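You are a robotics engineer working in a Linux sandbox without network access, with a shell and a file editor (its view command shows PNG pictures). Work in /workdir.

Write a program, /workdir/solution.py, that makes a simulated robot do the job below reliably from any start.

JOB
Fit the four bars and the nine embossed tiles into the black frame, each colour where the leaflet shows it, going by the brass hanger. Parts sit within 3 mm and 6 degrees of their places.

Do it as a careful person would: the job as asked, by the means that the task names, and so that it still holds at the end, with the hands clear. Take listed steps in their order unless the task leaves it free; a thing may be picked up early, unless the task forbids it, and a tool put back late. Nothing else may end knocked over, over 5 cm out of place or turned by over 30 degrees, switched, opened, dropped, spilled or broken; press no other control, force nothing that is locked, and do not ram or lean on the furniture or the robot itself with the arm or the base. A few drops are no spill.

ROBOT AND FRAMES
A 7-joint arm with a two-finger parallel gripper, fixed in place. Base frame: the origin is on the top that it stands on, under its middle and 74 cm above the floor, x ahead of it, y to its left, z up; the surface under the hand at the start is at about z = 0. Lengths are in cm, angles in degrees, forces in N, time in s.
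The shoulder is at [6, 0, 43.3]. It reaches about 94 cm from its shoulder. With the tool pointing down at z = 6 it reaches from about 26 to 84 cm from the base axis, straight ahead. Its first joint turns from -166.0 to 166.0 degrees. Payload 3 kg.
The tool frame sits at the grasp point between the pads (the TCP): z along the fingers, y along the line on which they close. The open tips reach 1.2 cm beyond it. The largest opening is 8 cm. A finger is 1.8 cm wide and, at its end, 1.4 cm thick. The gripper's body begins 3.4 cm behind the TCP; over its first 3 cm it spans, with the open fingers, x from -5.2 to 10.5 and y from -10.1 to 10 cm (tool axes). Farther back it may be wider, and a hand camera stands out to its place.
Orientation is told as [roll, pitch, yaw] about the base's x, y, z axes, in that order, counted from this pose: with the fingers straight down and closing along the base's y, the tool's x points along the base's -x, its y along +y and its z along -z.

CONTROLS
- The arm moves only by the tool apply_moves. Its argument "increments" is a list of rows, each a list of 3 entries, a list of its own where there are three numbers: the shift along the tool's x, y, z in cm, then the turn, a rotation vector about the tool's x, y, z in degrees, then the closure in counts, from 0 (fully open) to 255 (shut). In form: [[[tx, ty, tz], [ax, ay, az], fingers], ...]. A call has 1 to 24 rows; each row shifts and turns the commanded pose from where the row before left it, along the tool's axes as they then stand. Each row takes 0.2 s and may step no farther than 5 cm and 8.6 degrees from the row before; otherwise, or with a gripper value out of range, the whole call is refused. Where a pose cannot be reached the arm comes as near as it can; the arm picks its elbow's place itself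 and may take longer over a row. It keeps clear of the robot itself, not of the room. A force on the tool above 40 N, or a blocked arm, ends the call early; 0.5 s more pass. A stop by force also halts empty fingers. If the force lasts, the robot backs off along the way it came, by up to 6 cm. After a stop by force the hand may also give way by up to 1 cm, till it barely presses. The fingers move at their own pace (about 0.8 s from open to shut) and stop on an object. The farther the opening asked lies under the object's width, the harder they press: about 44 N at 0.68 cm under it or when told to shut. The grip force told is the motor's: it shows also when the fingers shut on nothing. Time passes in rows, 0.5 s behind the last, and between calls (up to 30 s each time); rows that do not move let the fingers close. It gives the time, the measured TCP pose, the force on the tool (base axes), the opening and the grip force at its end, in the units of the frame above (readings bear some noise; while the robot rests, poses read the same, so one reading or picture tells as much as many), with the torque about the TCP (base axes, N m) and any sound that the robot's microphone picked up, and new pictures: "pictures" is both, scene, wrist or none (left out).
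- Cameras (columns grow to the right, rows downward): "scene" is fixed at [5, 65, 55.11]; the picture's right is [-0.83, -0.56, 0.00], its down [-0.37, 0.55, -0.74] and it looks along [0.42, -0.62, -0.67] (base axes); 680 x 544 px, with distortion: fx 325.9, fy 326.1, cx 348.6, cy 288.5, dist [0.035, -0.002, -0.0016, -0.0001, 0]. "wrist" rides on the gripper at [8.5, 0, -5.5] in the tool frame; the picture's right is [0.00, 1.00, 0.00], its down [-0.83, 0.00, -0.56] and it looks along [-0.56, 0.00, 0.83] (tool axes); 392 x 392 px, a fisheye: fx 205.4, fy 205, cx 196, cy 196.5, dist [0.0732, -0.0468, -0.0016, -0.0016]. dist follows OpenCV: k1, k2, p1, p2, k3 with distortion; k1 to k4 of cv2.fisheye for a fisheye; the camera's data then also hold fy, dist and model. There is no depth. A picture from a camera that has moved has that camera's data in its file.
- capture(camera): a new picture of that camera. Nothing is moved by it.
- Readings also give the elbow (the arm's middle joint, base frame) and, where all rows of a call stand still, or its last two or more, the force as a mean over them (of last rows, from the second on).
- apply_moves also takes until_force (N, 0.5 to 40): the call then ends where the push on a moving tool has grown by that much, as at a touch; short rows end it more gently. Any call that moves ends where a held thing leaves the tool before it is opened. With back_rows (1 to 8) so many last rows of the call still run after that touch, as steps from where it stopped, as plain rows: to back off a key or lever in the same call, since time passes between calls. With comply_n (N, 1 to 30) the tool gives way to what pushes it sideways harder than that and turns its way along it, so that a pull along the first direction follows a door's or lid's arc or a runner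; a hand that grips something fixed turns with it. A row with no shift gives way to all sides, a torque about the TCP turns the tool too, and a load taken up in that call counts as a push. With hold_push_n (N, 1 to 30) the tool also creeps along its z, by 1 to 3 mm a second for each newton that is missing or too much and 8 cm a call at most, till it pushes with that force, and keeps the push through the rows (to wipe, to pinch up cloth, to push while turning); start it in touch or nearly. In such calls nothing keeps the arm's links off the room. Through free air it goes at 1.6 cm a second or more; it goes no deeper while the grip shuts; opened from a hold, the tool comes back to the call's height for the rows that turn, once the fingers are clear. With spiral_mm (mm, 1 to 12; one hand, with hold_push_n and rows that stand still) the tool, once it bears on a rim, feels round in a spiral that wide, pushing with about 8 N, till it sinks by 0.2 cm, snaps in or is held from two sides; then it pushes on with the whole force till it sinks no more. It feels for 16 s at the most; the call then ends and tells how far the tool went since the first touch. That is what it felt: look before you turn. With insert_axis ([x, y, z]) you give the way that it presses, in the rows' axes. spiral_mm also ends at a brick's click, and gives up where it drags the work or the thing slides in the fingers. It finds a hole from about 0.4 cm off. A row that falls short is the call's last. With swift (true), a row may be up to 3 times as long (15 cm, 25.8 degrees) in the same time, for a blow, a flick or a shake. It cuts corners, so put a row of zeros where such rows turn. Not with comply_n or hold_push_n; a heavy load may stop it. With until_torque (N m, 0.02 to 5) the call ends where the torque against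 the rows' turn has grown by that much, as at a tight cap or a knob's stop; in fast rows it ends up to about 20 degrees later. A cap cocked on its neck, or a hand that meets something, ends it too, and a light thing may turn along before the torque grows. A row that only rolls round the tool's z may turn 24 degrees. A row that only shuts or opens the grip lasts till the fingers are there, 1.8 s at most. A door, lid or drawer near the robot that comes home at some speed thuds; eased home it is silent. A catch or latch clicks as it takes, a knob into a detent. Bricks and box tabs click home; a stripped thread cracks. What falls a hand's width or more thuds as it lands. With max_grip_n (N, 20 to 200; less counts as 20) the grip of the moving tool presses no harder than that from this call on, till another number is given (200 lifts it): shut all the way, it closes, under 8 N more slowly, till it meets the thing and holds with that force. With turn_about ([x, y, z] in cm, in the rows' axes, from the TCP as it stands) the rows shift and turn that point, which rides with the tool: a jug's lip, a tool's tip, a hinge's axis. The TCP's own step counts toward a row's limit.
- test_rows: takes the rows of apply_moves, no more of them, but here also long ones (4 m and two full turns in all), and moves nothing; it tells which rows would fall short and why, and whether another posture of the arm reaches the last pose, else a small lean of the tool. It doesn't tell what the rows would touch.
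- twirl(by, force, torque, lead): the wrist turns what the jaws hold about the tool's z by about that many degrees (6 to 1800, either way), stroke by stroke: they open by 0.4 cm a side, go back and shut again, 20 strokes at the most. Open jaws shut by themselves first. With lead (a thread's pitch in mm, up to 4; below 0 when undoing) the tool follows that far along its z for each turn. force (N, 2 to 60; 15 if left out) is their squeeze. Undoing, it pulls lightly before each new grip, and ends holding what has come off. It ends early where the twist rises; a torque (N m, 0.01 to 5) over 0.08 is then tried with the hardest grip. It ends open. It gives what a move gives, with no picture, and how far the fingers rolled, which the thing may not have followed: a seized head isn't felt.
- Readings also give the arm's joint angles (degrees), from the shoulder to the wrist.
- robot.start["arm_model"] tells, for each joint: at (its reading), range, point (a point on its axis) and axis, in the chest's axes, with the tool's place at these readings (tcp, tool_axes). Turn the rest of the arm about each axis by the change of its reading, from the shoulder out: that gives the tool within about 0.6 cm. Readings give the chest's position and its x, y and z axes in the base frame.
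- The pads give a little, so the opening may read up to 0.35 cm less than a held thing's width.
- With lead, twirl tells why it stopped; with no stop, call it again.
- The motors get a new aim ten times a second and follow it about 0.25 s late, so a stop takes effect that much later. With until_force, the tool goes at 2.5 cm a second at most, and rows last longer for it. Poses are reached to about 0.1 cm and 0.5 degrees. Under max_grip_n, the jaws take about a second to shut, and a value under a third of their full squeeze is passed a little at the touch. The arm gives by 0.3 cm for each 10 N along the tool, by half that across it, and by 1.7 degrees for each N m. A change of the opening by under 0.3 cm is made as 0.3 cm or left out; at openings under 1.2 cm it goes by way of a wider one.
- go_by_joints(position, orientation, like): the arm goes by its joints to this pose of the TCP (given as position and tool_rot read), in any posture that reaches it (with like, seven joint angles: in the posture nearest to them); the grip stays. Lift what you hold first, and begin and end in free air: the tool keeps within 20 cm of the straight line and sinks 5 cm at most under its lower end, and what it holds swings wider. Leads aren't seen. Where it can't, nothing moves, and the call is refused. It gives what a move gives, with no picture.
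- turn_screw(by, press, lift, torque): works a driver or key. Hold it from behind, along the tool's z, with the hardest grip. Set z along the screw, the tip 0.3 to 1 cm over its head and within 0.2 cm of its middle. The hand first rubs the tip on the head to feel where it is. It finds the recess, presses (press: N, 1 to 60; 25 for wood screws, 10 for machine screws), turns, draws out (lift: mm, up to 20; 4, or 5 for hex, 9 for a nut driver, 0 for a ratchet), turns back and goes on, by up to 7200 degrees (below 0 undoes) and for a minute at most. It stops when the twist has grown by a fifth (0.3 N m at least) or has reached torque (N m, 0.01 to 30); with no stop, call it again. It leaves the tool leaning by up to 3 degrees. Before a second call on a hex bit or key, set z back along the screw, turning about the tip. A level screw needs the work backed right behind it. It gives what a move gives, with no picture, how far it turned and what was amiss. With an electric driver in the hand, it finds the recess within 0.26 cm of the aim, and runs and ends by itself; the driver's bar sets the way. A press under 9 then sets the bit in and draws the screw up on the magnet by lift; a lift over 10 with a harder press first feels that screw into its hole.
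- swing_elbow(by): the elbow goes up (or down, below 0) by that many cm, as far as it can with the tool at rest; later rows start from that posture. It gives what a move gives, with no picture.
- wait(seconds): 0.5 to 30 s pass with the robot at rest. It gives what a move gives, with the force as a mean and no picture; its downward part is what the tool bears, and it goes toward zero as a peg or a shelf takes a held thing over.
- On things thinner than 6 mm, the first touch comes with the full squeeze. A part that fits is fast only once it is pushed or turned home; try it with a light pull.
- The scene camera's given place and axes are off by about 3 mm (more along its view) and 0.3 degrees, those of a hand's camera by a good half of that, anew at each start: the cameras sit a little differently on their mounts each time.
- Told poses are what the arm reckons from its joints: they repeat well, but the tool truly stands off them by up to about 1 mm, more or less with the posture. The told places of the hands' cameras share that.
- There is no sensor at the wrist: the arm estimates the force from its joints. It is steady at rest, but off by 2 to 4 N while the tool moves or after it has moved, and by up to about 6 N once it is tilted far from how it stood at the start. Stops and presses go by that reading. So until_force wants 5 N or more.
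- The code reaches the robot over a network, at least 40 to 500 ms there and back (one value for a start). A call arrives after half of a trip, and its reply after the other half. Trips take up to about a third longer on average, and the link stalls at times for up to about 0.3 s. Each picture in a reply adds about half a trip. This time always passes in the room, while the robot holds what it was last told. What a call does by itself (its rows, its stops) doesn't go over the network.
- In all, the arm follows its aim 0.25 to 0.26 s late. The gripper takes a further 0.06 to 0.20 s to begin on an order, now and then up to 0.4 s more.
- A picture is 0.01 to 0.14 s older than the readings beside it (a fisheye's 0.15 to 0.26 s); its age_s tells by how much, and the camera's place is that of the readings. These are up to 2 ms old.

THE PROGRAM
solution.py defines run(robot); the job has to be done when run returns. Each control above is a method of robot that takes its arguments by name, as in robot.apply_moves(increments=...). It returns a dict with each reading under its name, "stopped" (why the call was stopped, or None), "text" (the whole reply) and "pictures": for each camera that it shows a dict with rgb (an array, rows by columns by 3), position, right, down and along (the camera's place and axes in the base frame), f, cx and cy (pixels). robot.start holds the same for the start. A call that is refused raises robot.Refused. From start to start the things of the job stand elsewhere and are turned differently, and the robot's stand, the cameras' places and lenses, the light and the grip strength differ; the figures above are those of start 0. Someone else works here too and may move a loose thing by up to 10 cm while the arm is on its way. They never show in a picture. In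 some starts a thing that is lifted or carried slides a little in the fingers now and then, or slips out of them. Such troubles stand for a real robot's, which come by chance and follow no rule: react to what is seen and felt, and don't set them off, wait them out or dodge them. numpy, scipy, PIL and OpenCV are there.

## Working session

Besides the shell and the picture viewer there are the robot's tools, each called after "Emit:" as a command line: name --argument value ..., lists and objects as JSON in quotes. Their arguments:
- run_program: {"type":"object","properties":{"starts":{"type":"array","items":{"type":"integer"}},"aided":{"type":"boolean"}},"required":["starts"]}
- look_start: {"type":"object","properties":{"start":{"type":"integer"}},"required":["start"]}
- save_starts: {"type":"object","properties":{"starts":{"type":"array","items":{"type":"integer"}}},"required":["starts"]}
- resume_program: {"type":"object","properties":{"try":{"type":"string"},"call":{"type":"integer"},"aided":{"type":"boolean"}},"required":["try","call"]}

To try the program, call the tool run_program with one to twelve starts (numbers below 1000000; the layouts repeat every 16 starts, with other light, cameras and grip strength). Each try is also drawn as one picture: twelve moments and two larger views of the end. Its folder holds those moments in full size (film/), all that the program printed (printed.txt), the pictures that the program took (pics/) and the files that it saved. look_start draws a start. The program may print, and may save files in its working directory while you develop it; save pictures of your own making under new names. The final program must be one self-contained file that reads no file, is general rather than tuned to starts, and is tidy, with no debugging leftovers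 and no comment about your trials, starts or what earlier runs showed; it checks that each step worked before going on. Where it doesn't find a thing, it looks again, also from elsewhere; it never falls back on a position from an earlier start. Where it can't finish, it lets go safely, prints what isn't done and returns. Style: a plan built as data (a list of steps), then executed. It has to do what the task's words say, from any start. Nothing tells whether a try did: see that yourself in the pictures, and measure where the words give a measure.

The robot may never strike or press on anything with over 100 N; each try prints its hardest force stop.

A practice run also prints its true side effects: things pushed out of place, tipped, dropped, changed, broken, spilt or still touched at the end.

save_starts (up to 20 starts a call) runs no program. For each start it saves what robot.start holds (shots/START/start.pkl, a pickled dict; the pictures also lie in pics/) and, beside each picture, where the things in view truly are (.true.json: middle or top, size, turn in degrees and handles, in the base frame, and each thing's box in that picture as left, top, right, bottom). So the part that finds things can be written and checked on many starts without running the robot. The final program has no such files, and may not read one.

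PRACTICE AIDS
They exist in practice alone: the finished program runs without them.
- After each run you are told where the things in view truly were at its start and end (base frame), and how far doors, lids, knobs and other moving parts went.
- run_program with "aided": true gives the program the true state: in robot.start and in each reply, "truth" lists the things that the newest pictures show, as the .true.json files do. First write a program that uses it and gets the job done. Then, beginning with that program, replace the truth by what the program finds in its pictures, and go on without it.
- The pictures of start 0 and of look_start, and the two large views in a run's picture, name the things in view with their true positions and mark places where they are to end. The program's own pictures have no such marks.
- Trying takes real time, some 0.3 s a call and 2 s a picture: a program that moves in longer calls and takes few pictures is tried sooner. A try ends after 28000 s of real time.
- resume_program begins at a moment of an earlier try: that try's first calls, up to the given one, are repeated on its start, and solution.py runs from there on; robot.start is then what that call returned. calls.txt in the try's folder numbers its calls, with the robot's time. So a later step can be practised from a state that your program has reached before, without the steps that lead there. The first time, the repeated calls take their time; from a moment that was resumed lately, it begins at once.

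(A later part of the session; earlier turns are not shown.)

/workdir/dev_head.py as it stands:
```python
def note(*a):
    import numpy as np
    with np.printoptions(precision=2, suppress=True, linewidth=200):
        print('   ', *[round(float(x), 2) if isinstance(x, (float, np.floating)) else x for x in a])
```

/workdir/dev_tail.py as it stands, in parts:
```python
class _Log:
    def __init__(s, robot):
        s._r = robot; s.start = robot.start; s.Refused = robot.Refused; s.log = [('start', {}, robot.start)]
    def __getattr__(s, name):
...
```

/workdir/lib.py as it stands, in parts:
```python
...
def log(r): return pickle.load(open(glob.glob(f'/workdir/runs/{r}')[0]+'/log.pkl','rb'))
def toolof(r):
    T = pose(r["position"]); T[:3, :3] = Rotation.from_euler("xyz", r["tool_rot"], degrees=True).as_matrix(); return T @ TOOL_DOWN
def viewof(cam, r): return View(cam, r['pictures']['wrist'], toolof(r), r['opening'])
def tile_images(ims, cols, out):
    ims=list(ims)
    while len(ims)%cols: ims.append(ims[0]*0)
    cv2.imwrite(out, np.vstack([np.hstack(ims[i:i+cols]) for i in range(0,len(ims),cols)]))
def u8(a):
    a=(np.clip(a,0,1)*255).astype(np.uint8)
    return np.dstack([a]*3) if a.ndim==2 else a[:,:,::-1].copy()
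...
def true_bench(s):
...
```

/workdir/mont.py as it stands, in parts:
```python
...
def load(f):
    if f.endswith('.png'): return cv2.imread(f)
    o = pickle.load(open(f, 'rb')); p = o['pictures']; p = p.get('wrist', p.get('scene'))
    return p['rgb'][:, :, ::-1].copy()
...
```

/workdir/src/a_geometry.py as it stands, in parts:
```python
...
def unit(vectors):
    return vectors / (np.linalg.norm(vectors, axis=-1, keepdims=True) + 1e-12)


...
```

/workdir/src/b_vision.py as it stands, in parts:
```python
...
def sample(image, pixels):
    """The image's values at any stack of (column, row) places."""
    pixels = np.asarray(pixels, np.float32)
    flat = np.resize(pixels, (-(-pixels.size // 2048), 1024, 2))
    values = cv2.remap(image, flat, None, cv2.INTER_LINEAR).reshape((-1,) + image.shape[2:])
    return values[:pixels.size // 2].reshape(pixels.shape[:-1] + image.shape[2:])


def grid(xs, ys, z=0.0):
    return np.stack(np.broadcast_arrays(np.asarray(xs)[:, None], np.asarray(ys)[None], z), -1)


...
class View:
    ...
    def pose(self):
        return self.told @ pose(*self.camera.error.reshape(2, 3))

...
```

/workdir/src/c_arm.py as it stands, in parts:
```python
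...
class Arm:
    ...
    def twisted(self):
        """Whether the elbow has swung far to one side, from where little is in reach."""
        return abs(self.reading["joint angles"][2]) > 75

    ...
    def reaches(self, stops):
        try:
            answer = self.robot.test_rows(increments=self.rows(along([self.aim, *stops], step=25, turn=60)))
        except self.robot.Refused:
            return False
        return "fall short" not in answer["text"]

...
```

Emit:
run_program --starts '[0,2,13]' --aided true

```text
start 0: the program ran to its end; ended at 577 s after 363 calls; force stops 0; side effects: none; picture: runs/012_start0/film.png
truly, at the start (base frame, cm): tile frame middle [31.1, 17.7, 0.9], turned -88.0 degrees; dark bar middle [20.9, 40.7, 1.4], turned -80.0 degrees; dark bar middle [30.2, 50.1, 1.4], turned -83.0 degrees; pale bar middle [25.2, 45.9, 1.4], turned 104.0 degrees; pale bar middle [40.8, 47.2, 1.4], turned 114.0 degrees; purple embossed tile middle [33.0, -6.9, 1.9], turned -56.0 degrees; orange embossed tile middle [42.0, -14.3, 1.9], turned 14.0 degrees; teal embossed tile middle [21.1, -6.0, 1.9], turned -88.0 degrees; green embossed tile middle [21.4, -13.6, 1.9], turned -88.0 degrees; silver embossed tile middle [37.5, 3.6, 1.9], turned -177.0 degrees; pink embossed tile middle [20.9, 1.6, 1.9], turned -88.0 degrees; red embossed tile middle [40.5, -5.4, 1.9], turned 147.0 degrees; blue embossed tile middle [28.5, 1.8, 1.9], turned -88.0 degrees; yellow embossed tile middle [31.4, -20.2, 1.8], turned -121.0 degrees; inked tile board middle [29.7, -6.7, 0.4], turned -88.0 degrees; tile panel leaflet middle [57.6, 20.2, 13.3], turned -87.0 degrees
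truly, at the end (base frame, cm): tile frame middle [30.8, 17.8, 0.9], turned -89.0 degrees; dark bar middle [32.8, 17.8, 1.2], turned -89.0 degrees; dark bar middle [27.4, 17.7, 1.2], turned -89.0 degrees; pale bar middle [30.1, 20.5, 1.2], turned 1.0 degrees; pale bar middle [30.2, 15.0, 1.2], turned 1.0 degrees; purple embossed tile middle [24.6, 23.0, 1.7], turned 1.0 degrees; orange embossed tile middle [24.7, 17.8, 1.7], turned 180.0 degrees; teal embossed tile middle [24.8, 12.2, 1.7], turned -89.0 degrees; green embossed tile middle [30.0, 23.1, 1.7], turned -89.0 degrees; silver embossed tile middle [30.1, 17.7, 1.7], turned -180.0 degrees; pink embossed tile middle [30.2, 12.3, 1.7], turned -89.0 degrees; red embossed tile middle [35.4, 23.2, 1.7], turned -179.0 degrees; blue embossed tile middle [35.4, 17.8, 1.7], turned 1.0 degrees; yellow embossed tile middle [35.6, 12.4, 1.7], turned -89.0 degrees; tile panel leaflet middle [57.6, 20.2, 13.3], turned -87.0 degrees; inked tile board middle [29.7, -6.7, 0.4], turned -88.0 degrees
  89 Trouble at 'fit the second pale bar': stopped in row 5: the held thing left the tool; the commanded pose is now the measured one
 166       press yellow tile -0.0
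 305       press teal tile -0.03
 316 Trouble at 'fit the orange tile': the orange tile lies askew in the fingers
 363 All four bars and nine tiles sit in the frame.

start 2: the program ran to its end; ended at 632 s after 397 calls; force stops 0; side effects: none; picture: runs/012_start2/film.png
truly, at the start (base frame, cm): tile frame middle [33.4, 30.8, 0.9], turned -82.0 degrees; dark bar middle [13.0, 60.2, 1.1], turned -133.0 degrees; dark bar middle [31.4, 59.8, 1.4], turned -90.0 degrees; pale bar middle [25.6, 64.3, 1.4], turned 81.0 degrees; pale bar middle [35.9, 53.4, 1.4], turned 75.0 degrees; purple embossed tile middle [27.4, 3.1, 1.9], turned -53.0 degrees; orange embossed tile middle [42.0, -5.8, 1.7], turned 3.0 degrees; teal embossed tile middle [21.1, 6.2, 1.9], turned -98.0 degrees; green embossed tile middle [20.1, -1.4, 1.9], turned -98.0 degrees; silver embossed tile middle [41.6, 13.9, 1.9], turned -63.0 degrees; pink embossed tile middle [22.1, 13.7, 1.9], turned -98.0 degrees; red embossed tile middle [39.8, 2.0, 1.9], turned -127.0 degrees; blue embossed tile middle [30.2, 14.6, 1.9], turned 131.0 degrees; yellow embossed tile middle [26.4, -5.0, 1.9], turned 89.0 degrees; tile panel leaflet middle [56.3, 40.1, 13.3], turned -89.0 degrees; inked tile board middle [29.5, 4.0, 0.4], turned -98.0 degrees
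truly, at the end (base frame, cm): tile frame middle [33.3, 29.8, 0.9], turned -83.0 degrees; dark bar middle [30.0, 29.4, 1.2], turned -83.0 degrees; dark bar middle [35.3, 30.1, 1.2], turned -83.0 degrees; pale bar middle [33.0, 27.0, 1.2], turned 7.0 degrees; pale bar middle [32.3, 32.4, 1.2], turned 7.0 degrees; purple embossed tile middle [26.6, 34.4, 1.7], turned 7.0 degrees; orange embossed tile middle [27.2, 29.0, 1.7], turned 97.0 degrees; teal embossed tile middle [27.9, 23.7, 1.7], turned -82.0 degrees; green embossed tile middle [31.9, 35.1, 1.7], turned -83.0 degrees; silver embossed tile middle [32.6, 29.7, 1.7], turned 7.0 degrees; pink embossed tile middle [33.2, 24.4, 1.7], turned -83.0 degrees; red embossed tile middle [37.2, 35.7, 1.7], turned -82.0 degrees; blue embossed tile middle [37.9, 30.4, 1.7], turned -172.0 degrees; yellow embossed tile middle [38.7, 25.1, 1.7], turned 99.0 degrees; inked tile board middle [29.5, 4.0, 0.4], turned -98.0 degrees; tile panel leaflet middle [56.3, 40.1, 13.3], turned -89.0 degrees
 385 apply_moves hardest press of base, trunk or arm so far: 65 N | stops so far: 1
 387       ## 387 apply_moves hardest press of base, trunk or arm so far: 65 N | stops so far: 1
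 389       ## 389 apply_moves hardest press of base, trunk or arm so far: 65 N | stops so far: 1
 392       ## 392 apply_moves hardest press of base, trunk or arm so far: 65 N | stops so far: 1
 393       ## 393 apply_moves hardest press of base, trunk or arm so far: 65 N | stops so far: 1 | stopped in row 19: the force on the tool changed by
 393       press pink tile 0.01
 394       ## 394 apply_moves hardest press of base, trunk or arm so far: 65 N | stops so far: 1
 395       ## 395 apply_moves hardest press of base, trunk or arm so far: 65 N | stops so far: 1
 397       ## 397 apply_moves hardest press of base, trunk or arm so far: 65 N | stops so far: 1
 397 All four bars and nine tiles sit in the frame.

start 13: the program ran to its end; ended at 1035 s after 639 calls; force stops 0; side effects: none; picture: runs/012_start13/film.png
truly, at the start (base frame, cm): tile frame middle [29.7, 14.1, 0.9], turned -2.0 degrees; dark bar middle [20.5, 37.3, 1.4], turned 79.0 degrees; dark bar middle [33.6, 35.7, 1.4], turned 91.0 degrees; pale bar middle [25.9, 46.2, 1.4], turned -91.0 degrees; pale bar middle [41.0, 40.7, 1.4], turned 107.0 degrees; purple embossed tile middle [29.0, -13.3, 1.9], turned -84.0 degrees; orange embossed tile middle [42.1, -20.3, 1.9], turned 61.0 degrees; teal embossed tile middle [21.4, -14.1, 1.9], turned -84.0 degrees; green embossed tile middle [22.2, -21.7, 1.9], turned -84.0 degrees; silver embossed tile middle [35.8, -2.2, 1.9], turned 29.0 degrees; pink embossed tile middle [22.6, -8.2, 1.9], turned 94.0 degrees; red embossed tile middle [37.4, -9.6, 1.9], turned -117.0 degrees; blue embossed tile middle [28.1, -5.7, 1.9], turned -84.0 degrees; yellow embossed tile middle [33.4, -23.1, 1.9], turned 52.0 degrees; frame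 bar board middle [29.9, 42.7, 0.4], turned -86.0 degrees; tile panel leaflet middle [58.2, 13.0, 13.3], turned -91.0 degrees
truly, at the end (base frame, cm): tile frame middle [31.1, 13.3, 0.9], turned -1.0 degrees; dark bar middle [31.0, 9.9, 1.2], turned -1.0 degrees; dark bar middle [31.1, 15.4, 1.2], turned -1.0 degrees; pale bar middle [33.8, 12.6, 1.2], turned -91.0 degrees; pale bar middle [28.4, 12.7, 1.2], turned 89.0 degrees; purple embossed tile middle [25.7, 7.4, 1.7], turned -1.0 degrees; orange embossed tile middle [31.1, 7.2, 1.7], turned 89.0 degrees; teal embossed tile middle [36.4, 7.1, 1.7], turned -1.0 degrees; green embossed tile middle [25.8, 12.8, 1.7], turned 88.0 degrees; silver embossed tile middle [31.1, 12.7, 1.7], turned 89.0 degrees; pink embossed tile middle [36.4, 12.5, 1.7], turned 89.0 degrees; red embossed tile middle [25.9, 18.1, 1.7], turned -91.0 degrees; blue embossed tile middle [31.1, 18.0, 1.7], turned -91.0 degrees; yellow embossed tile middle [36.5, 18.1, 1.7], turned 89.0 degrees; frame bar board middle [29.9, 42.7, 0.4], turned -86.0 degrees; blank tag carton middle [62.0, 63.0, 3.0], turned -98.0 degrees
 'fit the purple tile': the purple tile lies askew in the fingers
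 347     unfolded [ 65.  25.  -0. 126.   0.  29.  44.]
 352 Trouble at 'fit the purple tile': stopped in row 7: the force on the tool changed by as much as was asked; the commanded pose now lies on the row
 371 Trouble at 'fit the purple tile': the purple tile lies askew in the fingers
 399 Trouble at 'fit the purple tile': the purple tile lies askew in the fingers
 419     unfolded [ 65.  25.  -1. 126.   1.  29.  43.]
 434     unfolded [-17.  -3.   5. 174.   2.   9.  77.]
 527       press green tile 0.04
 567     unfolded [ -10.   -3.   -6.  173.   -0.   10. -198.]
 596       press green tile 0.05
 614     unfolded [ 123.  -49. -128.  164. -115.   41.   15.]
 618 Trouble at 'clear the hand': no clear way for the hand
 636     unfolded [ 62.  15.  -3. 144.   2.  21.  -2.]
 639 All four bars and nine tiles sit in the frame.
```

```bash
cd /workdir; grep -n -m3 "hardest" runs/012_start2/notes.txt; sed -i 's/"joints allow a turn about the tool.s z of")\]/"joints allow a turn about the tool'"'"'s z of") and not (l.startswith("hardest") and l in s.seen)]; s.seen.update(extra)/; s/s._r = robot;/s._r = robot; s.seen = set();/' dev_tail.py; grep -n seen dev_tail.py | cut -c1-80; grep -v "hardest" runs/012_start2/notes.txt | cut -c1-150 | sed -n '1,400p' | grep -v "   frame \[" | tail -n +18
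```

```text
64: 132       ## 132 apply_moves the forearm leant on something, up to 65 N | hardest press of base, trunk or arm so far: 65 N | stops so far: 1 | stopped in row 3
66: 133       ## 133 apply_moves the forearm leant on something, up to 24 N | hardest press of base, trunk or arm so far: 65 N | stops so far: 1
67: 135       ## 135 apply_moves the forearm leant on something, up to 9 N | hardest press of base, trunk or arm so far: 65 N | stops so far: 1
5:        s._r = robot; s.seen = set(); s.start = robot.start; s.Refused = robot
14:            extra = [l for l in out['text'].split('\n') if l.split(':')[0] no
  16     hanger [ 0.31  0.01 -0.    0.  ]
  16     cells [1.   1.   0.99 1.   1.   1.   1.   0.97 1.  ] 0.47 0.06
  17     dark bar [0.  0.  0.9 0.  0.  0. ] 2.6 0.05 68.1
  18       seen [-0.01 -0.03  0.   -0.   -0.   -0.08] 0.0 0.51 [ 58.  50.  10.  99. -14.  32. -14.]
  26       grip [-0.04 -0.03  0.   -0.11 -0.03  0.  ] [0.52 0.47 0.47]
  34       in (1, -1) 0.05 0.01 [0.2 0.4 0.3]
  37       seat dark bar [-0.08 -0.03  0.15 -0.35  0.86 -0.04] 0.87
  38     dark bar [0.  0.  0.9 0.  0.  0. ] 2.6 0.05 96.2
  39       seen [ 0.   -0.05  0.02 -0.08  0.25  0.09] 5.36 0.37 [ 92.  45.  -7. 110.  -0.  25.  41.]
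  47       grip [-0.01 -0.08  0.03  0.08  0.24  0.23] [0.58 0.53 0.53]
  55       in (1, -1) 0.05 0.08 [-1.3  0.5  0.7]
  58       seat dark bar [-0.08 -0.    0.1  -0.43  0.54  0.08] 0.91
  59     pale bar [0.  0.  0.9 0.  0.  0. ] 2.6 0.05 124.7
  60       seen [ 0.01 -0.05  0.01  0.    0.   -0.13] 0.0 1.08 [ 51.  46.   9. 108. -15.  27.  -5.]
  68       grip [ 0.1  -0.01  0.   -0.03 -0.07  0.06] [0.53 0.52 0.48]
  76       ## 76 apply_moves stopped in row 5: the force on the tool changed by as much as was asked; the commanded pose now lies on the row's line, a
  76       in (1, 1) 0.05 0.43 [ 1.2 -0.2 -0.3]
  79       in (1, 1) 0.05 -0.01 [-0.6  0.4  0.3]
  82       seat pale bar [-0.    0.01 -0.02 -0.02  0.3  -0.11] 0.94
  83     pale bar [0.  0.  0.9 0.  0.  0. ] 2.6 0.05 160.4
  84       seen [-0.05  0.01 -0.    0.   -0.   -0.07] 0.0 1.11 [ 64.  53.  10.  93. -13.  35.   0.]
  92       grip [ 0.06 -0.01  0.04 -0.02  0.1  -0.1 ] [0.59 0.58 0.54]
 100       in (1, 1) 0.05 -0.02 [ 1.2 -0.5  1.2]
 103       seat pale bar [-0.   -0.03  0.    0.16 -0.31 -0.12] 0.95
 104     red tile [0. 0. 1. 0. 0. 0.] 5.4 0.5 189.0
 105       seen [ 0.05 -0.02 -0.    0.    0.    0.01] 0.0 1.22 [  3.  25.   2. 161.   9.  -6.  33.]
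 113       grip [ 0.06 -0.01  0.24 -0.02  0.03  0.01] [0.22 0.73 0.22]
 121       in (-1, -1) 0.65 -0.07 [0.1 0.8 0.3]
 124       seat red tile [-0.06 -0.11  0.03 -0.21  0.59 -0.01] 0.88
 125     yellow tile [0. 0. 1. 0. 0. 0.] 5.4 0.5 215.3
 126       seen [ 0.21  0.1   0.   -0.   -0.    1.3 ] 0.0 1.13 [-49.  38.  42. 174.  48. -33.  36.]
 127       ## 127 test_rows would fall short: row 1, 2 (row 1: joint 4, 6 at its end (1 is at the shoulder); short by 2.9 cm and 1.0 degrees; another 
 128       ## 128 test_rows would fall short: row 1, 2, 3, 4 (row 1: joint 4, 6 at its end (1 is at the shoulder); short by 0.5 cm and 2.0 degrees; an
 129       ## 129 test_rows would fall short: row 1, 2, 3, 4 (row 1: joint 4, 6 at its end (1 is at the shoulder); short by 0.5 cm and 2.0 degrees; an
 130       ## 130 test_rows would fall short: row 6, 7, 8, 9 (row 6: the arm would meet the robot's body; short by 3.0 cm and 0.0 degrees; another pos
 131     yellow tile [ 0.21  0.    1.15  0.   10.    0.  ] 5.4 0.5 221.6
 132 Trouble at 'fit the yellow tile': stopped in row 3: the arm was blocked (forearm on something outside); the commanded pose is now the measured on
 141     leaflet [46.87 40.03  0.52 -0.09 28.95  0.39] 0.96
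 141     frame in survey [0.93 0.92 0.38 0.13]
 141     orange tile [42.16 -5.79  1.72  1.08 15.62  1.48] [0.64]
 141     yellow tile [26.5  -4.93  1.9  -0.   -0.   -1.01] [0.41]
 141     green tile [20.17 -1.27  1.9  -0.   -0.   -7.07] [0.83]
 141     teal tile [21.21  6.26  1.9  -0.    0.   -7.92] [0.81]
 141     blue tile [30.27 14.67  1.9  -0.    0.   40.44] [0.71]
 141     purple tile [27.52  3.15  1.9  -0.    0.   36.64] [1.08]
 141     pink tile [22.32 13.77  1.9  -0.    0.   -7.67] [0.75]
 141     silver tile [41.73 13.98  1.9  -0.   -0.   27.97] [0.45]
 142     yellow tile [0. 0. 1. 0. 0. 0.] 5.4 0.5 239.0
 144       seen [ 0.18 -0.    0.   -0.    0.   -0.4 ] 0.0 1.19 [-49.  37.  42. 174.  49. -33.  34.]
 145       ## 145 test_rows would fall short: row 1, 2 (row 1: joint 4, 6 at its end (1 is at the shoulder); short by 3.0 cm and 1.0 degrees; another 
 146       ## 146 test_rows would fall short: row 1, 2, 3, 4 (row 1: joint 4, 6 at its end (1 is at the shoulder); short by 0.5 cm and 1.0 degrees; an
 147       ## 147 test_rows would fall short: row 1, 2, 3, 4 (row 1: joint 4, 6 at its end (1 is at the shoulder); short by 0.5 cm and 1.0 degrees; an
 148       ## 148 test_rows would fall short: row 6, 7, 8, 9 (row 6: the arm would meet the robot's body; short by 3.0 cm and 0.0 degrees; another pos
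 149       ## 149 test_rows would fall short: row 1, 2, 3 (row 1: joint 4, 6 at its end (1 is at the shoulder); short by 0.8 cm and 1.0 degrees; anoth
 150       ## 150 test_rows would fall short: row 1, 2, 3 (row 1: joint 4, 6 at its end (1 is at the shoulder); short by 1.2 cm and 10.0 degrees; anot
 151     yellow tile [ 0.21  0.    1.15  0.   10.    0.  ] 5.4 0.5 264.1
 152       seen [ 0.07  0.01  0.    0.   -0.    0.18] 0.0 1.25 [ -8.  21.   4. 174.  24.  -5. -26.]
 160       grip [-0.05 -0.02  0.09  0.17  0.52 -0.04] [0.78 0.69 0.69]
 168       in (-1, -1) 0.55 0.54 [1.4 0.9 0.8]
 171       in (-1, -1) 0.55 -0.06 [ 1.2 -0.9  0.2]
 174       seat yellow tile [-0.1  -0.05  0.28 -0.74  1.65 -0.07] 0.79
 178       press yellow tile 0.01
 180     blue tile [0. 0. 1. 0. 0. 0.] 5.4 0.5 310.2
 181       seen [ 0.05 -0.08 -0.   -0.    0.    0.72] 0.0 1.26 [ 28.  24.   6. 169.  10. -13. -17.]
 189       grip [-0.06 -0.04  0.07  0.02 -1.04  0.13] [0.81 0.73 0.73]
 197       in (-1, 1) 0.55 -0.04 [-0.2 -0.6 -0.7]
 200       seat blue tile [-0.13  0.05  0.03  0.16  0.94  0.12] 0.81
 201     green tile [ -0.21   0.     1.15   0.   -10.     0.  ] 5.4 0.5 335.1
 202       seen [ 0.02  0.15  0.   -0.   -0.   -0.45] 0.0 1.16 [ -26.   25.   -3.  166. -119.    3.  -82.]
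 210       grip [ 0.1   0.04  0.1   0.06 -1.32 -0.1 ] [0.76 0.69 0.69]
 218       in (1, 1) 0.55 -0.1 [ 1.   0.5 -0.6]
 221       seat green tile [-0.08  0.03  0.15 -0.5  -0.26 -0.65] 0.88
 222     pink tile [0. 0. 1. 0. 0. 0.] 5.4 0.5 365.2
 223       seen [ 0.13  0.07  0.   -0.    0.   -0.21] 0.0 1.03 [   4.   26.   15.  160. -131.    9.  -23.]
 231       grip [ 1.34  0.    0.36  0.26 25.4  -0.02] [0.49 0.44 0.61]
 231 Trouble at 'fit the pink tile': the pink tile lies askew in the fingers
 235     set down [ 34.   12.    5.1  -0.    0.  180. ]
 249     leaflet [46.77 40.14  0.66  0.02 29.55  0.64] 0.97
 249     frame in survey [0.93 0.92 0.43 0.57]
 249     orange tile [42.16 -5.76  1.58  0.28 19.79  2.2 ] [0.44]
 249     teal tile [21.29  6.28  1.9  -0.    0.   -7.77] [0.68]
 249     purple tile [27.46  3.2   1.9   0.   -0.   36.97] [0.94]
 249     pink tile [35.05 12.15  1.9  -0.    0.   -0.17] [0.8]
 249     silver tile [41.78 14.03  1.9  -0.   -0.   27.27] [0.52]
 252     unfolded [ 68.  25.  -4. 126.   3.  29.  83.]
 253     pink tile [0. 0. 1. 0. 0. 0.] 5.4 0.5 424.1
 254       seen [ 0.21 -0.18  0.    0.   -0.    0.27] 0.0 0.97 [ 22.  24.  -2. 164.  -8.  -8.  28.]
 262       grip [-0.06  0.   -0.01  0.17  0.79  0.01] [0.42 0.38 0.38]
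 270       in (-1, -1) 0.45 -0.03 [ 0.1  0.7 -0.6]
 273       seat pink tile [-0.04 -0.06 -0.08 -0.39 -0.09 -0.07] 0.85
 274     silver tile [0.  0.  1.6 0.  0.  0. ] 5.4 0.9 449.6
 275       seen [-0.13 -0.12  0.    0.   -0.   -0.39] 0.0 0.72 [ 19.  25.  -0. 154. -15.   1.   6.]
 283       grip [-0.05 -0.03  0.03  0.2  -0.65 -0.01] [0.37 0.33 0.33]
 291       in (-1, 1) 0.85 -0.01 [ 0.1  0.7 -0.3]
 294       seat silver tile [-0.09  0.05 -0.01  0.33  2.58  0.02] 0.83
 295     purple tile [0. 0. 1. 0. 0. 0.] 5.4 0.5 477.0
 296       seen [-0.1   0.02  0.    0.    0.   -0.22] 0.0 1.06 [ -22.   26.   11.  159. -133.    7.   -6.]
 304       grip [ 0.2   0.04  0.07  0.2  -1.31 -0.05] [0.57 0.48 0.55]
 312       in (1, 1) 0.55 -0.13 [0.1 0.7 0. ]
 315       seat purple tile [-0.    0.09 -0.01 -0.49  1.56 -0.07] 0.8
 316     teal tile [0. 0. 1. 0. 0. 0.] 5.4 0.5 505.0
 317       seen [ 0.11  0.15  0.   -0.    0.   -0.19] 0.0 1.15 [ -22.   26.   19.  166. -142.   14.  -34.]
 325       grip [ 0.17  0.02  0.25  0.01 -1.03 -0.03] [0.24 0.73 0.73]
 333       in (1, 1) 0.75 -0.09 [0.9 0.5 0.3]
 336       seat teal tile [0.03 0.06 0.05 1.42 0.71 0.15] 0.85
 337     orange tile [0.  0.  1.6 0.  0.  0. ] 5.4 0.9 531.6
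 338       seen [ 0.08  0.12 -0.08 -1.53 -2.9   0.28] 18.59 0.65 [-31.  30.  19. 140. -26.  34. -81.]
 346       grip [-0.05  0.02  0.17 -0.07  0.39  0.05] [0.8  0.73 0.73]
 346 Trouble at 'fit the orange tile': the orange tile lies askew in the fingers
 350     set down [ 32.   44.    5.1   0.    0.  180. ]
 364     leaflet [46.79 40.02  0.65 -0.11 29.65  0.53] 0.92
 364     frame in survey [0.91 0.9  0.39 0.6 ]
 364     orange tile [32.1  44.    1.1  -0.    0.   -0.26] [0.82]
 365     orange tile [0.  0.  1.6 0.  0.  0. ] 5.4 0.9 576.2
 366       seen [ 0.07 -0.02 -0.   -0.   -0.    0.5 ] 0.0 1.03 [ 42.  36.  13. 130. -27.  17. -11.]
 374       grip [-0.03 -0.08  0.1   0.05 -1.16  0.15] [0.83 0.75 0.77]
 382       in (-1, 1) 0.95 -0.13 [ 0.3  0.5 -0.3]
 385       seat orange tile [-0.08  0.03 -0.06  0.4   2.23 -0.44] 0.86
 389       seat red tile [-0.    0.02 -0.06 -1.31  0.21 -0.18] 0.77
 389       seat orange tile [-0.04  0.02 -0.05 -0.25  0.42 -0.86] 0.79
 389       seat yellow tile [ 0.05  0.03  0.03 -0.33  1.78  0.74] 0.87
 389       seat green tile [ 0.05 -0.04 -0.06  1.33  0.38 -0.12] 0.72
 389       seat teal tile [ 0.02 -0.05 -0.03  0.99 -1.48  1.26] 0.55
 389       seat teal tile [ 0.02  0.05 -0.03  0.35  1.53  0.54] 0.78
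 389       seat blue tile [-0.05 -0.02 -0.04  0.31 -0.2   0.6 ] 0.89
 389       seat purple tile [-0.08  0.03 -0.07  2.14 -0.6  -0.82] 0.78
 389       seat pink tile [-0.05 -0.04 -0.36 -0.63  2.46 -0.93] 0.65
 389       seat pink tile [-0.03  0.02  0.11 -0.57  0.71 -0.76] 0.57
 393       press pink tile 0.01
 394       seat silver tile [ 0.08 -0.01  0.03  1.08 -0.44 -0.02] 0.49
 394       seat silver tile [ 0.01 -0.07 -0.04  0.66  0.54  0.03] 0.74
 397 All four bars and nine tiles sit in the frame.
```

```bash
cd /workdir; export OMP_NUM_THREADS=1; python3 - <<'EOF'
from lib import *
L=log('012_start2')
print(L[0][2]['arm_model'])
for i in (121,123,124,125,126,127,130,131,132,133,134,135):
    n,kw,r=L[i]
    print(i,n,len(kw.get('increments',[])), r['text'][:700].replace('\n',' | ') if n=='test_rows' or i==132 else (r['position'],r['tool_rot'],r['joint angles'],r['elbow']), list(r.keys()) if i==125 else '')
EOF
ls runs/012_start2/film
```

```text
{'at': [48.86, -16.96, 2.77, 158.66, 1.44, 38.26, 50.5], 'range': [[-164.0, 164.0], [-99.0, 99.0], [-164.0, 164.0], [6.0, 174.0], [-164.0, 164.0], [-33.0, 179.0], [-209.0, 119.0]], 'point': [[6.0, 0.0, 0.0], [6.0, 0.0, 0.0], [-0.06, -6.94, 30.23], [4.82, -0.74, 32.63], [23.94, 22.73, 7.6], [23.94, 22.73, 7.6], [29.54, 29.52, -3.09]], 'axis': [[0.0, 0.0, 1.0], [-0.7531, 0.6579, 0.0], [-0.1919, -0.2197, 0.9565], [-0.7826, 0.6224, -0.0141], [0.3943, 0.478, -0.7849], [-0.7702, 0.6378, 0.0015], [-0.0008, 0.0014, -1.0]], 'slides': [False, False, False, False, False, False, False], 'tcp': [29.53, 29.53, -13.09], 'tool_axes': [[-1.0, 0.0023, 0.0008], [0.0023, 1.0, 0.0014], [-0.0008, 0.0014, -1.0]]}
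121 apply_moves 2 ([37.97, 37.45, 3.02], [0.0, 0.0, 7.7], [52.2, 43.0, -1.4, 129.9, 7.4, 7.2, 36.1], [23.09, 21.71, 60.81]) 
123 apply_moves 2 ([37.97, 37.45, 3.02], [0.0, 0.0, 7.7], [52.2, 43.0, -1.4, 129.9, 7.4, 7.2, 36.1], [23.09, 21.71, 60.81]) 
124 apply_moves 5 ([37.92, 37.37, 8.47], [0.0, 0.1, 7.7], [53.3, 33.7, -2.6, 134.4, 7.0, 12.1, 36.6], [20.89, 19.29, 64.99]) 
125 test_rows 9 every row is in reach ['stopped', 'text', 'every row is in reach', 'truth', 'pictures']
126 apply_moves 20 ([26.66, -4.94, 8.64], [-0.3, 0.2, -92.8], [-49.3, 37.6, 41.6, 174.0, 47.9, -33.0, 36.0], [25.9, -14.71, 64.6]) 
127 test_rows 2 would fall short: row 1, 2 (row 1: joint 4, 6 at its end (1 is at the shoulder); short by 2.9 cm and 1.0 degrees; another posture of the arm reaches the last pose) 
130 test_rows 11 would fall short: row 6, 7, 8, 9 (row 6: the arm would meet the robot's body; short by 3.0 cm and 0.0 degrees; another posture of the arm reaches the last pose) 
131 test_rows 6 every row is in reach 
132 apply_moves 5 time_s: 225.6 | position: [26.43, -5.32, 8.91] | tool_rot: [0.4, 4.9, -91.1] | wrist_force: [0.3, 1.0, -1.5] | moment: [-0.17, 0.07, -0.07] | opening: 5.43 | gripper_force: 0.0 | joint angles: [-61.6, 38.9, 47.5, 174.2, 49.2, -30.8, 25.7] | elbow: [22.9, -18.4, 64.41] | joints allow a turn about the tool's z of: [100.0, -230.0] | the forearm leant on something, up to 65 N | chest position: [0.03, 0.01, 43.31] | chest axes: [[1.0, 0.0, 0.0], [0.0, 1.0, -0.0003], [0.0, 0.0003, 1.0]] | hardest press of base, trunk or arm so far: 65 N | stops so far: 1 | stopped in row 3: the arm was blocked (forearm on something outside); the commanded pose is now the measured one 
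133 apply_moves 1 ([26.42, -5.31, 8.91], [0.4, 4.9, -91.1], [-61.6, 38.8, 47.5, 174.2, 49.2, -30.8, 25.7], [22.9, -18.29, 64.39]) 
134 test_rows 4 every row is in reach 
135 apply_moves 21 ([35.01, -15.96, 24.97], [0.1, 12.1, 19.8], [-17.3, -12.5, -9.6, 162.3, -16.9, 39.8, -32.4], [6.7, -1.71, 75.9]) 
00_0s.png
01_31s.png
02_79s.png
03_102s.png
04_128s.png
05_162s.png
06_214s.png
07_272s.png
08_336s.png
09_418s.png
10_515s.png
11_632s.png
```

View /workdir/runs/012_start2/film.png

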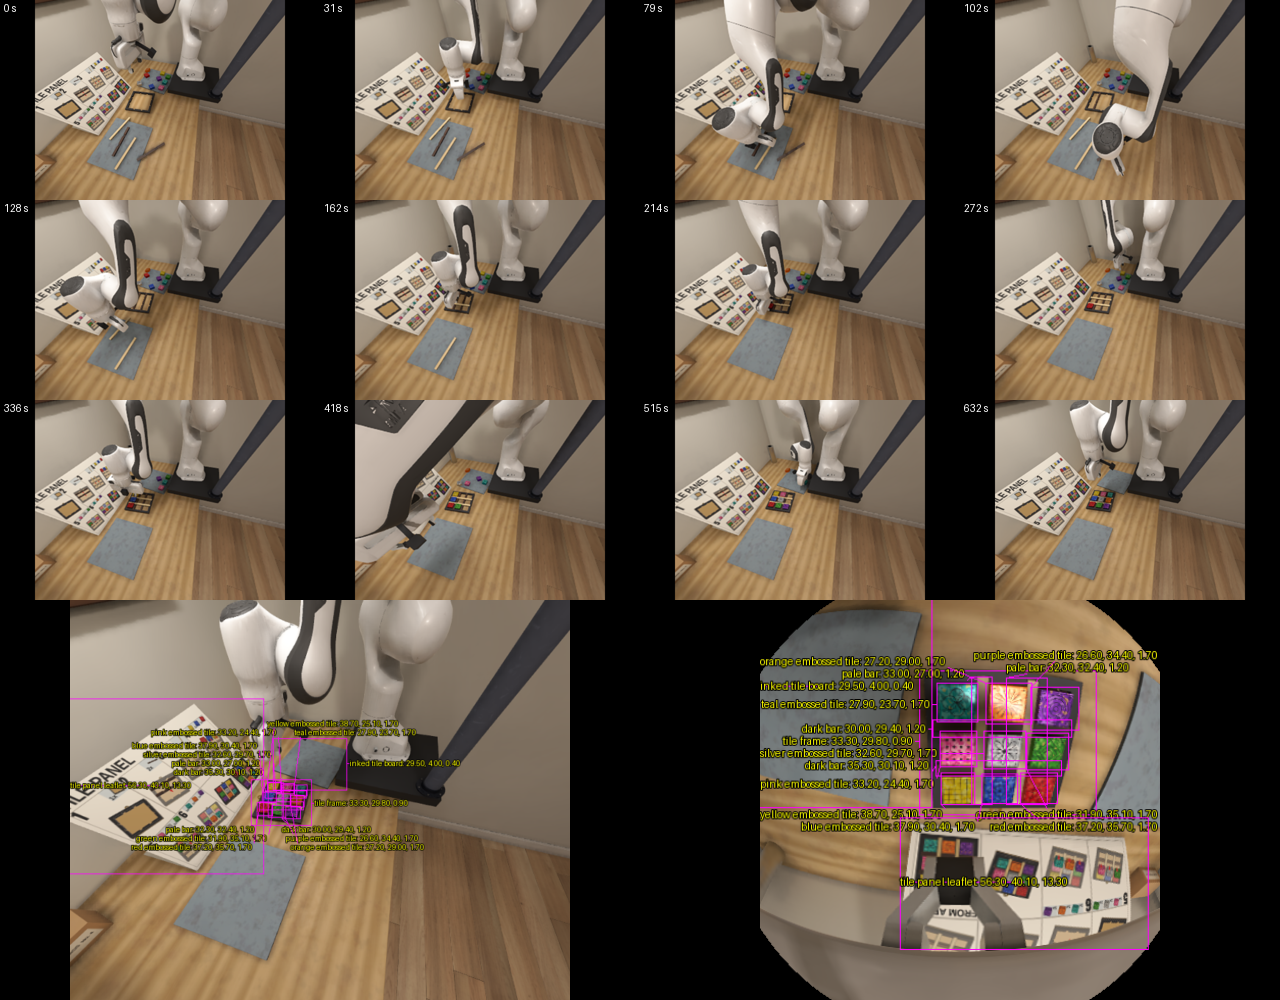

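```bash
cd /workdir; export OMP_NUM_THREADS=1; cat > t13.py <<'EOF'
from lib import *
ims=[]
for s in range(16):
    st=pickle.load(open(f'shots/{s}/start.pkl','rb')); p=st['pictures']['scene']
    g=grid(np.arange(80,-10,-.4),np.arange(40,-70,-.4),0)
    R=np.array([p['right'],p['down'],p['along']]); q=(g-p['position'])@R.T
    px=q[...,:2]/q[...,2:]; r2=(px**2).sum(-1,keepdims=True); px=px*(1+p['dist'][0]*r2+p['dist'][1]*r2**2)*[p['f'],p['fy']]+[p['cx'],p['cy']]
    im=u8(sample(p['rgb'].astype(np.float32)/255,px))
    im=cv2.resize(im,None,fx=1.6,fy=1.6)
    for y in range(-60,0,10): cv2.line(im,(int((40-y)*4),340),(int((40-y)*4),360),(0,0,255),1); cv2.putText(im,str(y),(int((40-y)*4)-14,335),0,.35,(0,0,255))
    b=true_bench(s); cv2.putText(im,f"{s} fy{b.frame.pose[1,3]:.0f} min{min(q.pose[1,3] for q in b.parts if q.pose is not None):.0f} tool{st['position'][1]:.0f}",(5,15),0,.5,(255,0,0),2)
    ims.append(im)
tile_images(ims,4,'m.png')
EOF
python3 t13.py
```

```text
(no output)
```

View /workdir/m.png

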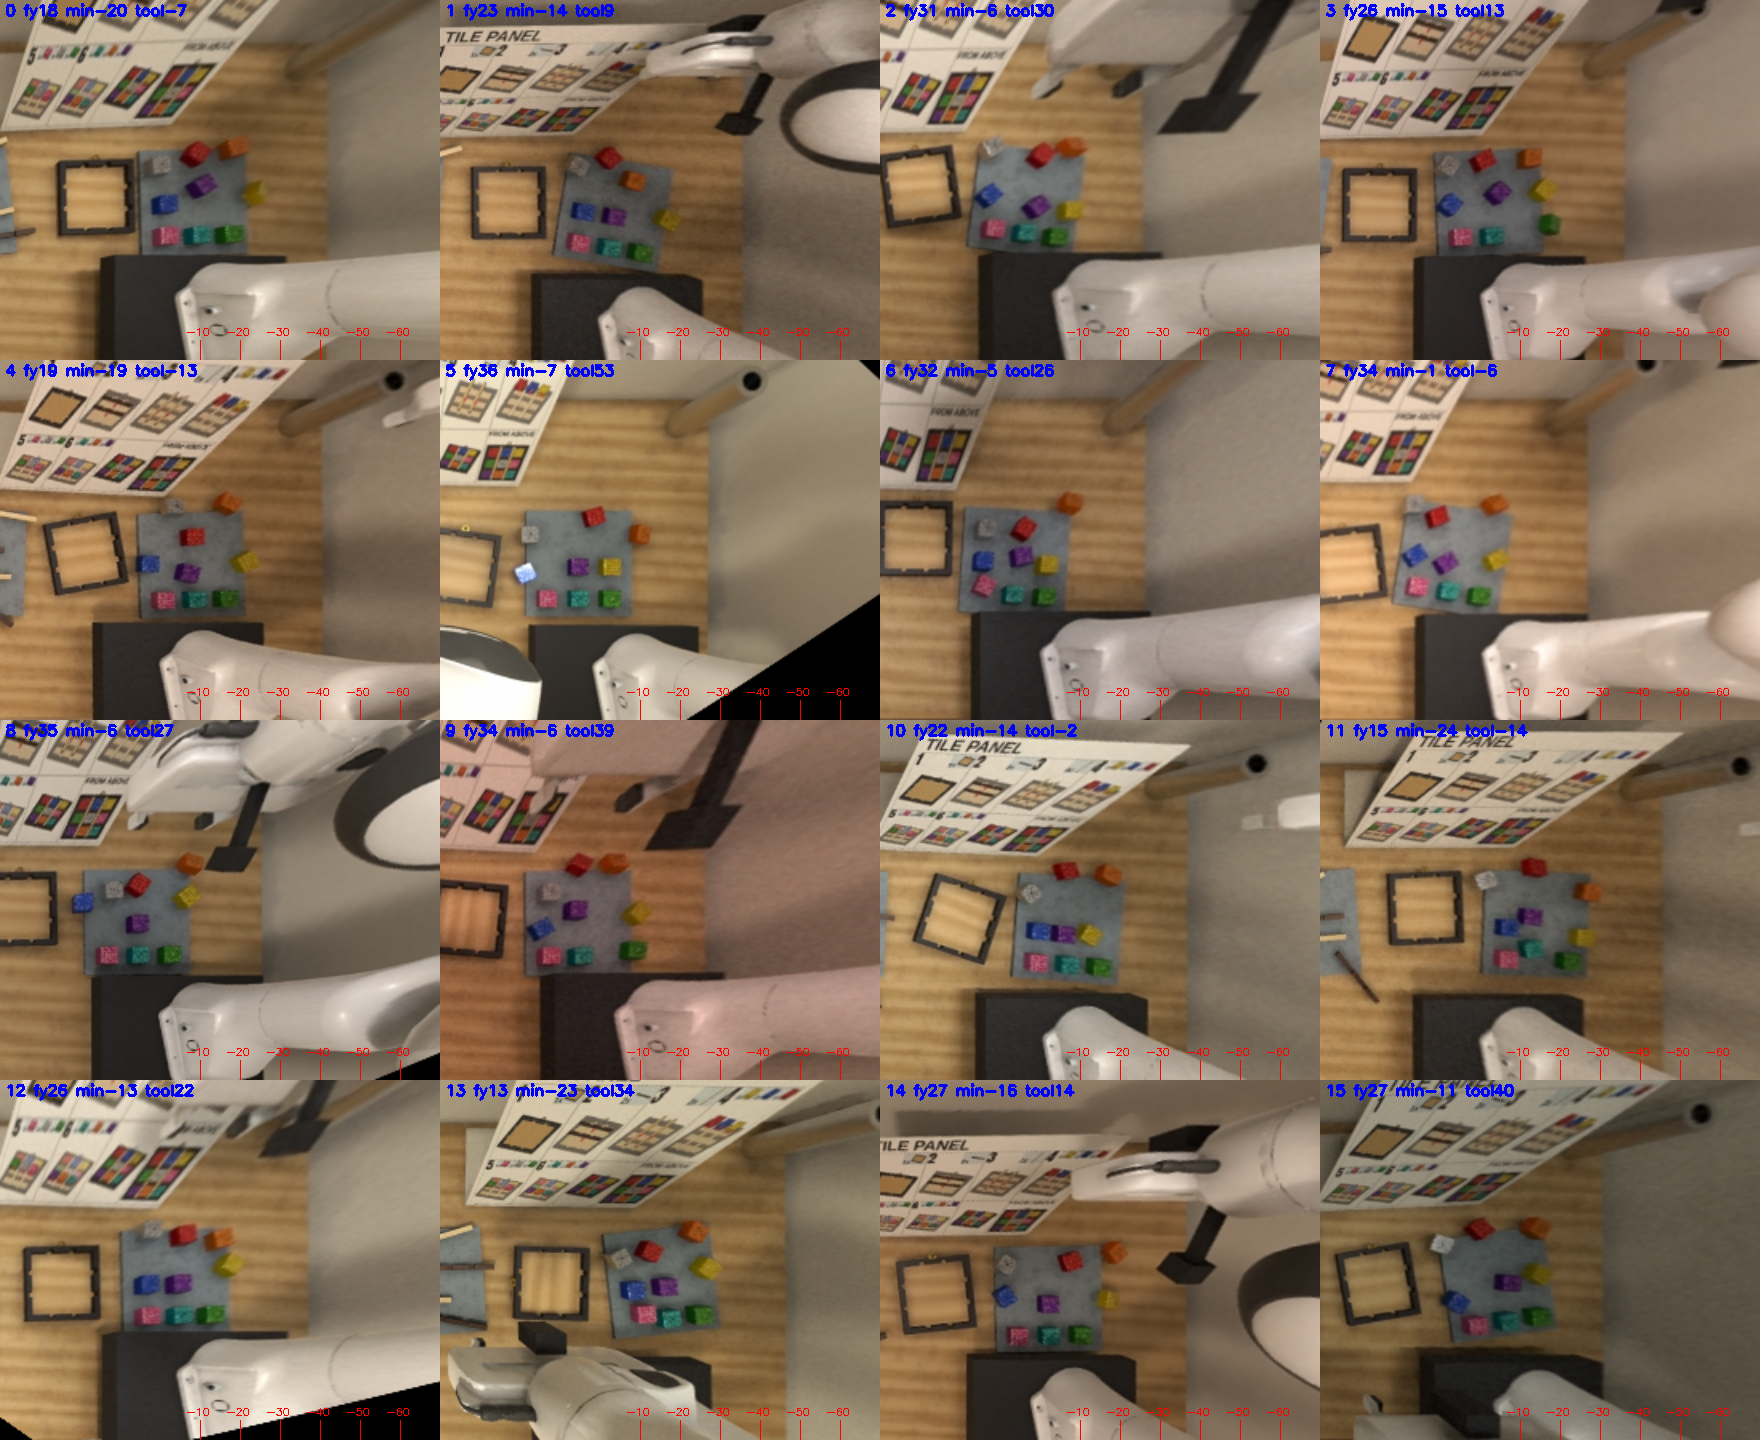

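```bash
cd /workdir; export OMP_NUM_THREADS=1; cat > kin.py <<'EOF'
from lib import *
class Kin:
    def __init__(s,m):
        s.at=np.array(m['at']); s.rng=np.array(m['range']); s.pt=np.array(m['point'])+(0,0,43.3); s.ax=unit(np.array(m['axis']))
        s.T=pose(np.array(m['tcp'])+(0,0,43.3)); s.T[:3,:3]=Rotation.from_matrix(np.array(m['tool_axes']).T).as_matrix()
    def fk(s,q):
        M=pose(turn=s.ax*(q-s.at)[:,None]); M[:,:3,3]=s.pt-np.einsum('nij,nj->ni',M[:,:3,:3],s.pt)
        C=np.eye(4); P=[];A=[]
        for i in range(7):
            P.append(C[:3,:3]@s.pt[i]+C[:3,3]); A.append(C[:3,:3]@s.ax[i]); C=C@M[i]
        return C@s.T,np.array(P),np.array(A)
    def jac(s,q):
        T,P,A=s.fk(q); return T,np.vstack([np.cross(A,T[:3,3]-P).T/100,A.T])
def calls(run):
    L=log(run); K=Kin(L[0][2]['arm_model']); prev=L[0][2]; out=[]
    for i,(n,kw,r) in enumerate(L):
        if n=='apply_moves' and not r['stopped'] and 'out of reach' not in r['text']:
            T=toolof(prev); P=[]
            for sh,tu,_ in kw['increments']: T=T@pose(sh,tu); P.append(T)
            out.append((i,np.array(prev['joint angles']),P,np.array(r['joint angles'])))
        if n in('apply_moves','go_by_joints') and isinstance(r,dict): prev=r
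    return K,out
if __name__=='__main__':
    K,C=calls('012_start2')
    for i,q0,P,q1 in C[:70]:
        q=q0.copy()
        for T in P:
            for it in range(3):
                T0,J=K.jac(q); e=np.r_[(T[:3,3]-T0[:3,3])/100,Rotation.from_matrix(T[:3,:3]@T0[:3,:3].T).as_rotvec()]
                q=q+np.degrees(np.linalg.pinv(J)@e)
        n=np.linalg.svd(K.jac(q1)[1])[2][-1]; n*=np.sign(n[2])
        if abs(q1-q0).max()>5 or abs((q1-q)@n)>.5: print(i,len(P),q0.round(),q1.round(),'err',round((q1-q)@n,1),n.round(1))
EOF
python3 kin.py
```

```text
2 10 [ 49. -18.   3. 158.   2.  40.  50.] [ 56.  25.  11. 112.   8.  48.  60.] err 2.5 [-0.6  0.   0.6  0.  -0.4 -0.   0.2]
3 8 [ 56.  25.  11. 112.   8.  48.  60.] [ 43.   2.   8. 146.  14.  41.  40.] err 0.8 [-0.7  0.   0.7  0.  -0.  -0.   0. ]
4 8 [ 43.   2.   8. 146.  14.  41.  40.] [ 30. -15. -10. 164.   2.  42.  19.] err -4.3 [-0.6  0.   0.7 -0.   0.3  0.  -0.2]
5 8 [ 30. -15. -10. 164.   2.  42.  19.] [  7. -17. -27. 165. -17.  43.  -5.] err 2.0 [-0.6  0.1  0.7  0.   0.3 -0.1 -0.2]
7 13 [  7. -17. -27. 165. -17.  43.  -5.] [ 55.  24.  -6. 150.  18.   7.  53.] err -0.3 [-0.4 -0.   0.2  0.  -0.7 -0.1  0.5]
9 13 [ 55.  24.  -6. 150.  18.   7.  53.] [ 44.  25.   3. 147. -10.   8.   3.] err 0.3 [-0.4  0.   0.2 -0.  -0.7  0.   0.5]
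11 13 [ 44.  25.   3. 147. -10.   8.   3.] [ 31.  25.  14. 149. -38.   9. -48.] err 0.6 [-0.5  0.1  0.3 -0.1 -0.6  0.1  0.5]
13 13 [ 31.  25.  14. 149. -38.   9. -48.] [  15.   26.   24.  150.  -60.   12. -109.] err 0.3 [-0.6  0.1  0.5 -0.1 -0.5  0.2  0.3]
15 24 [  15.   26.   24.  150.  -60.   12. -109.] [ 47.  12. -10. 157.  -2.   3.  17.] err 2.6 [-0.4 -0.   0.3 -0.  -0.7  0.   0.5]
16 6 [ 47.  12. -10. 157.  -2.   3.  17.] [ 68.  12. -30. 156.  -1.   6.  39.] err -5.1 [-0.5 -0.1  0.3 -0.  -0.6  0.   0.5]
18 16 [ 68.  12. -30. 156.  -1.   6.  39.] [ 58.  50.  10.  99. -14.  32. -14.] err 1.8 [-0.4  0.1  0.5 -0.  -0.7  0.1  0.4]
26 9 [ 58.  55.   9.  96. -15.  30. -14.] [ 41.  38.   2. 139. -26.   3. -28.] err 1.4 [-0.3  0.   0.1 -0.1 -0.8  0.1  0.6]
28 4 [ 41.  38.   2. 139. -26.   3. -28.] [ 21.  41.  18. 134. -18.  21. -43.] err -3.5 [-0.4  0.1  0.3 -0.  -0.7  0.1  0.5]
33 5 [ 20.  42.  19. 134. -18.  19. -44.] [ 41.  40.   0. 140. -25.   0. -31.] err -0.2 [-0.2  0.   0.  -0.1 -0.8  0.1  0.6]
37 5 [ 42.  42.  -0. 139. -25.  -1. -31.] [ 37.  32.   4. 144. -24.   5. -32.] err 0.1 [-0.3  0.   0.2 -0.1 -0.7  0.1  0.6]
39 12 [ 37.  32.   4. 144. -24.   5. -32.] [ 92.  45.  -7. 110.  -0.  25.  41.] err 2.3 [-0.4 -0.   0.4 -0.  -0.7  0.   0.5]
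42 7 [ 91.  49.  -7. 108.  -0.  23.  41.] [ 91.  54.  -6. 106.  -0.  21.  41.] err 0.2 [-0.4 -0.   0.3 -0.  -0.7  0.   0.5]
47 11 [ 91.  49.  -7. 108.  -1.  23.  41.] [ 49.  36.  -1. 145. -31.  -1. -19.] err 1.1 [-0.2  0.   0.  -0.1 -0.8  0.1  0.6]
49 4 [ 49.  36.  -1. 145. -31.  -1. -19.] [ 21.  40.  20. 141. -26.  15. -34.] err -1.4 [-0.4  0.1  0.2 -0.1 -0.7  0.1  0.5]
54 5 [ 21.  41.  19. 140. -26.  13. -35.] [ 50.  39.  -4. 145. -30.  -5. -21.] err 0.9 [ 0.1 -0.   0.1  0.1  0.8 -0.  -0.6]
58 5 [ 50.  41.  -5. 144. -30.  -6. -21.] [ 44.  30.   1. 150. -31.   0. -22.] err -0.2 [-0.2  0.   0.1 -0.1 -0.8  0.1  0.6]
60 9 [ 44.  30.   1. 150. -31.   0. -22.] [ 51.  46.   9. 108. -15.  27.  -5.] err 0.6 [-0.4  0.1  0.4 -0.  -0.7  0.1  0.4]
63 7 [ 51.  49.   8. 107. -15.  25.  -5.] [ 52.  54.   8. 104. -16.  23.  -4.] err 0.1 [-0.4  0.   0.4 -0.  -0.7  0.1  0.5]
68 12 [ 52.  51.   8. 106. -16.  25.  -4.] [ 54.  37.  -1. 142.  10.   1.  36.] err -3.3 [-0.2 -0.   0.   0.  -0.8 -0.   0.6]
70 3 [ 54.  37.  -1. 142.  10.   1.  36.] [ 72.  40. -15. 135.   7.  18.  46.] err 2.3 [-0.4 -0.1  0.3  0.  -0.7 -0.   0.5]
75 5 [ 74.  42. -16. 134.   6.  17.  47.] [ 54.  40.  -0. 140.  10.  -0.  36.] err 0.4 [-0.2 -0.   0.   0.  -0.8 -0.   0.6]
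82 5 [ 53.  42.   1. 139.  10.  -1.  36.] [ 54.  31.  -1. 144.  10.   4.  36.] err -0.0 [-0.3 -0.   0.1  0.  -0.8 -0.   0.6]
84 13 [ 54.  31.  -1. 144.  10.   4.  36.] [ 64.  53.  10.  93. -13.  35.   0.] err 0.6 [-0.4  0.1  0.5 -0.  -0.7  0.1  0.4]
```

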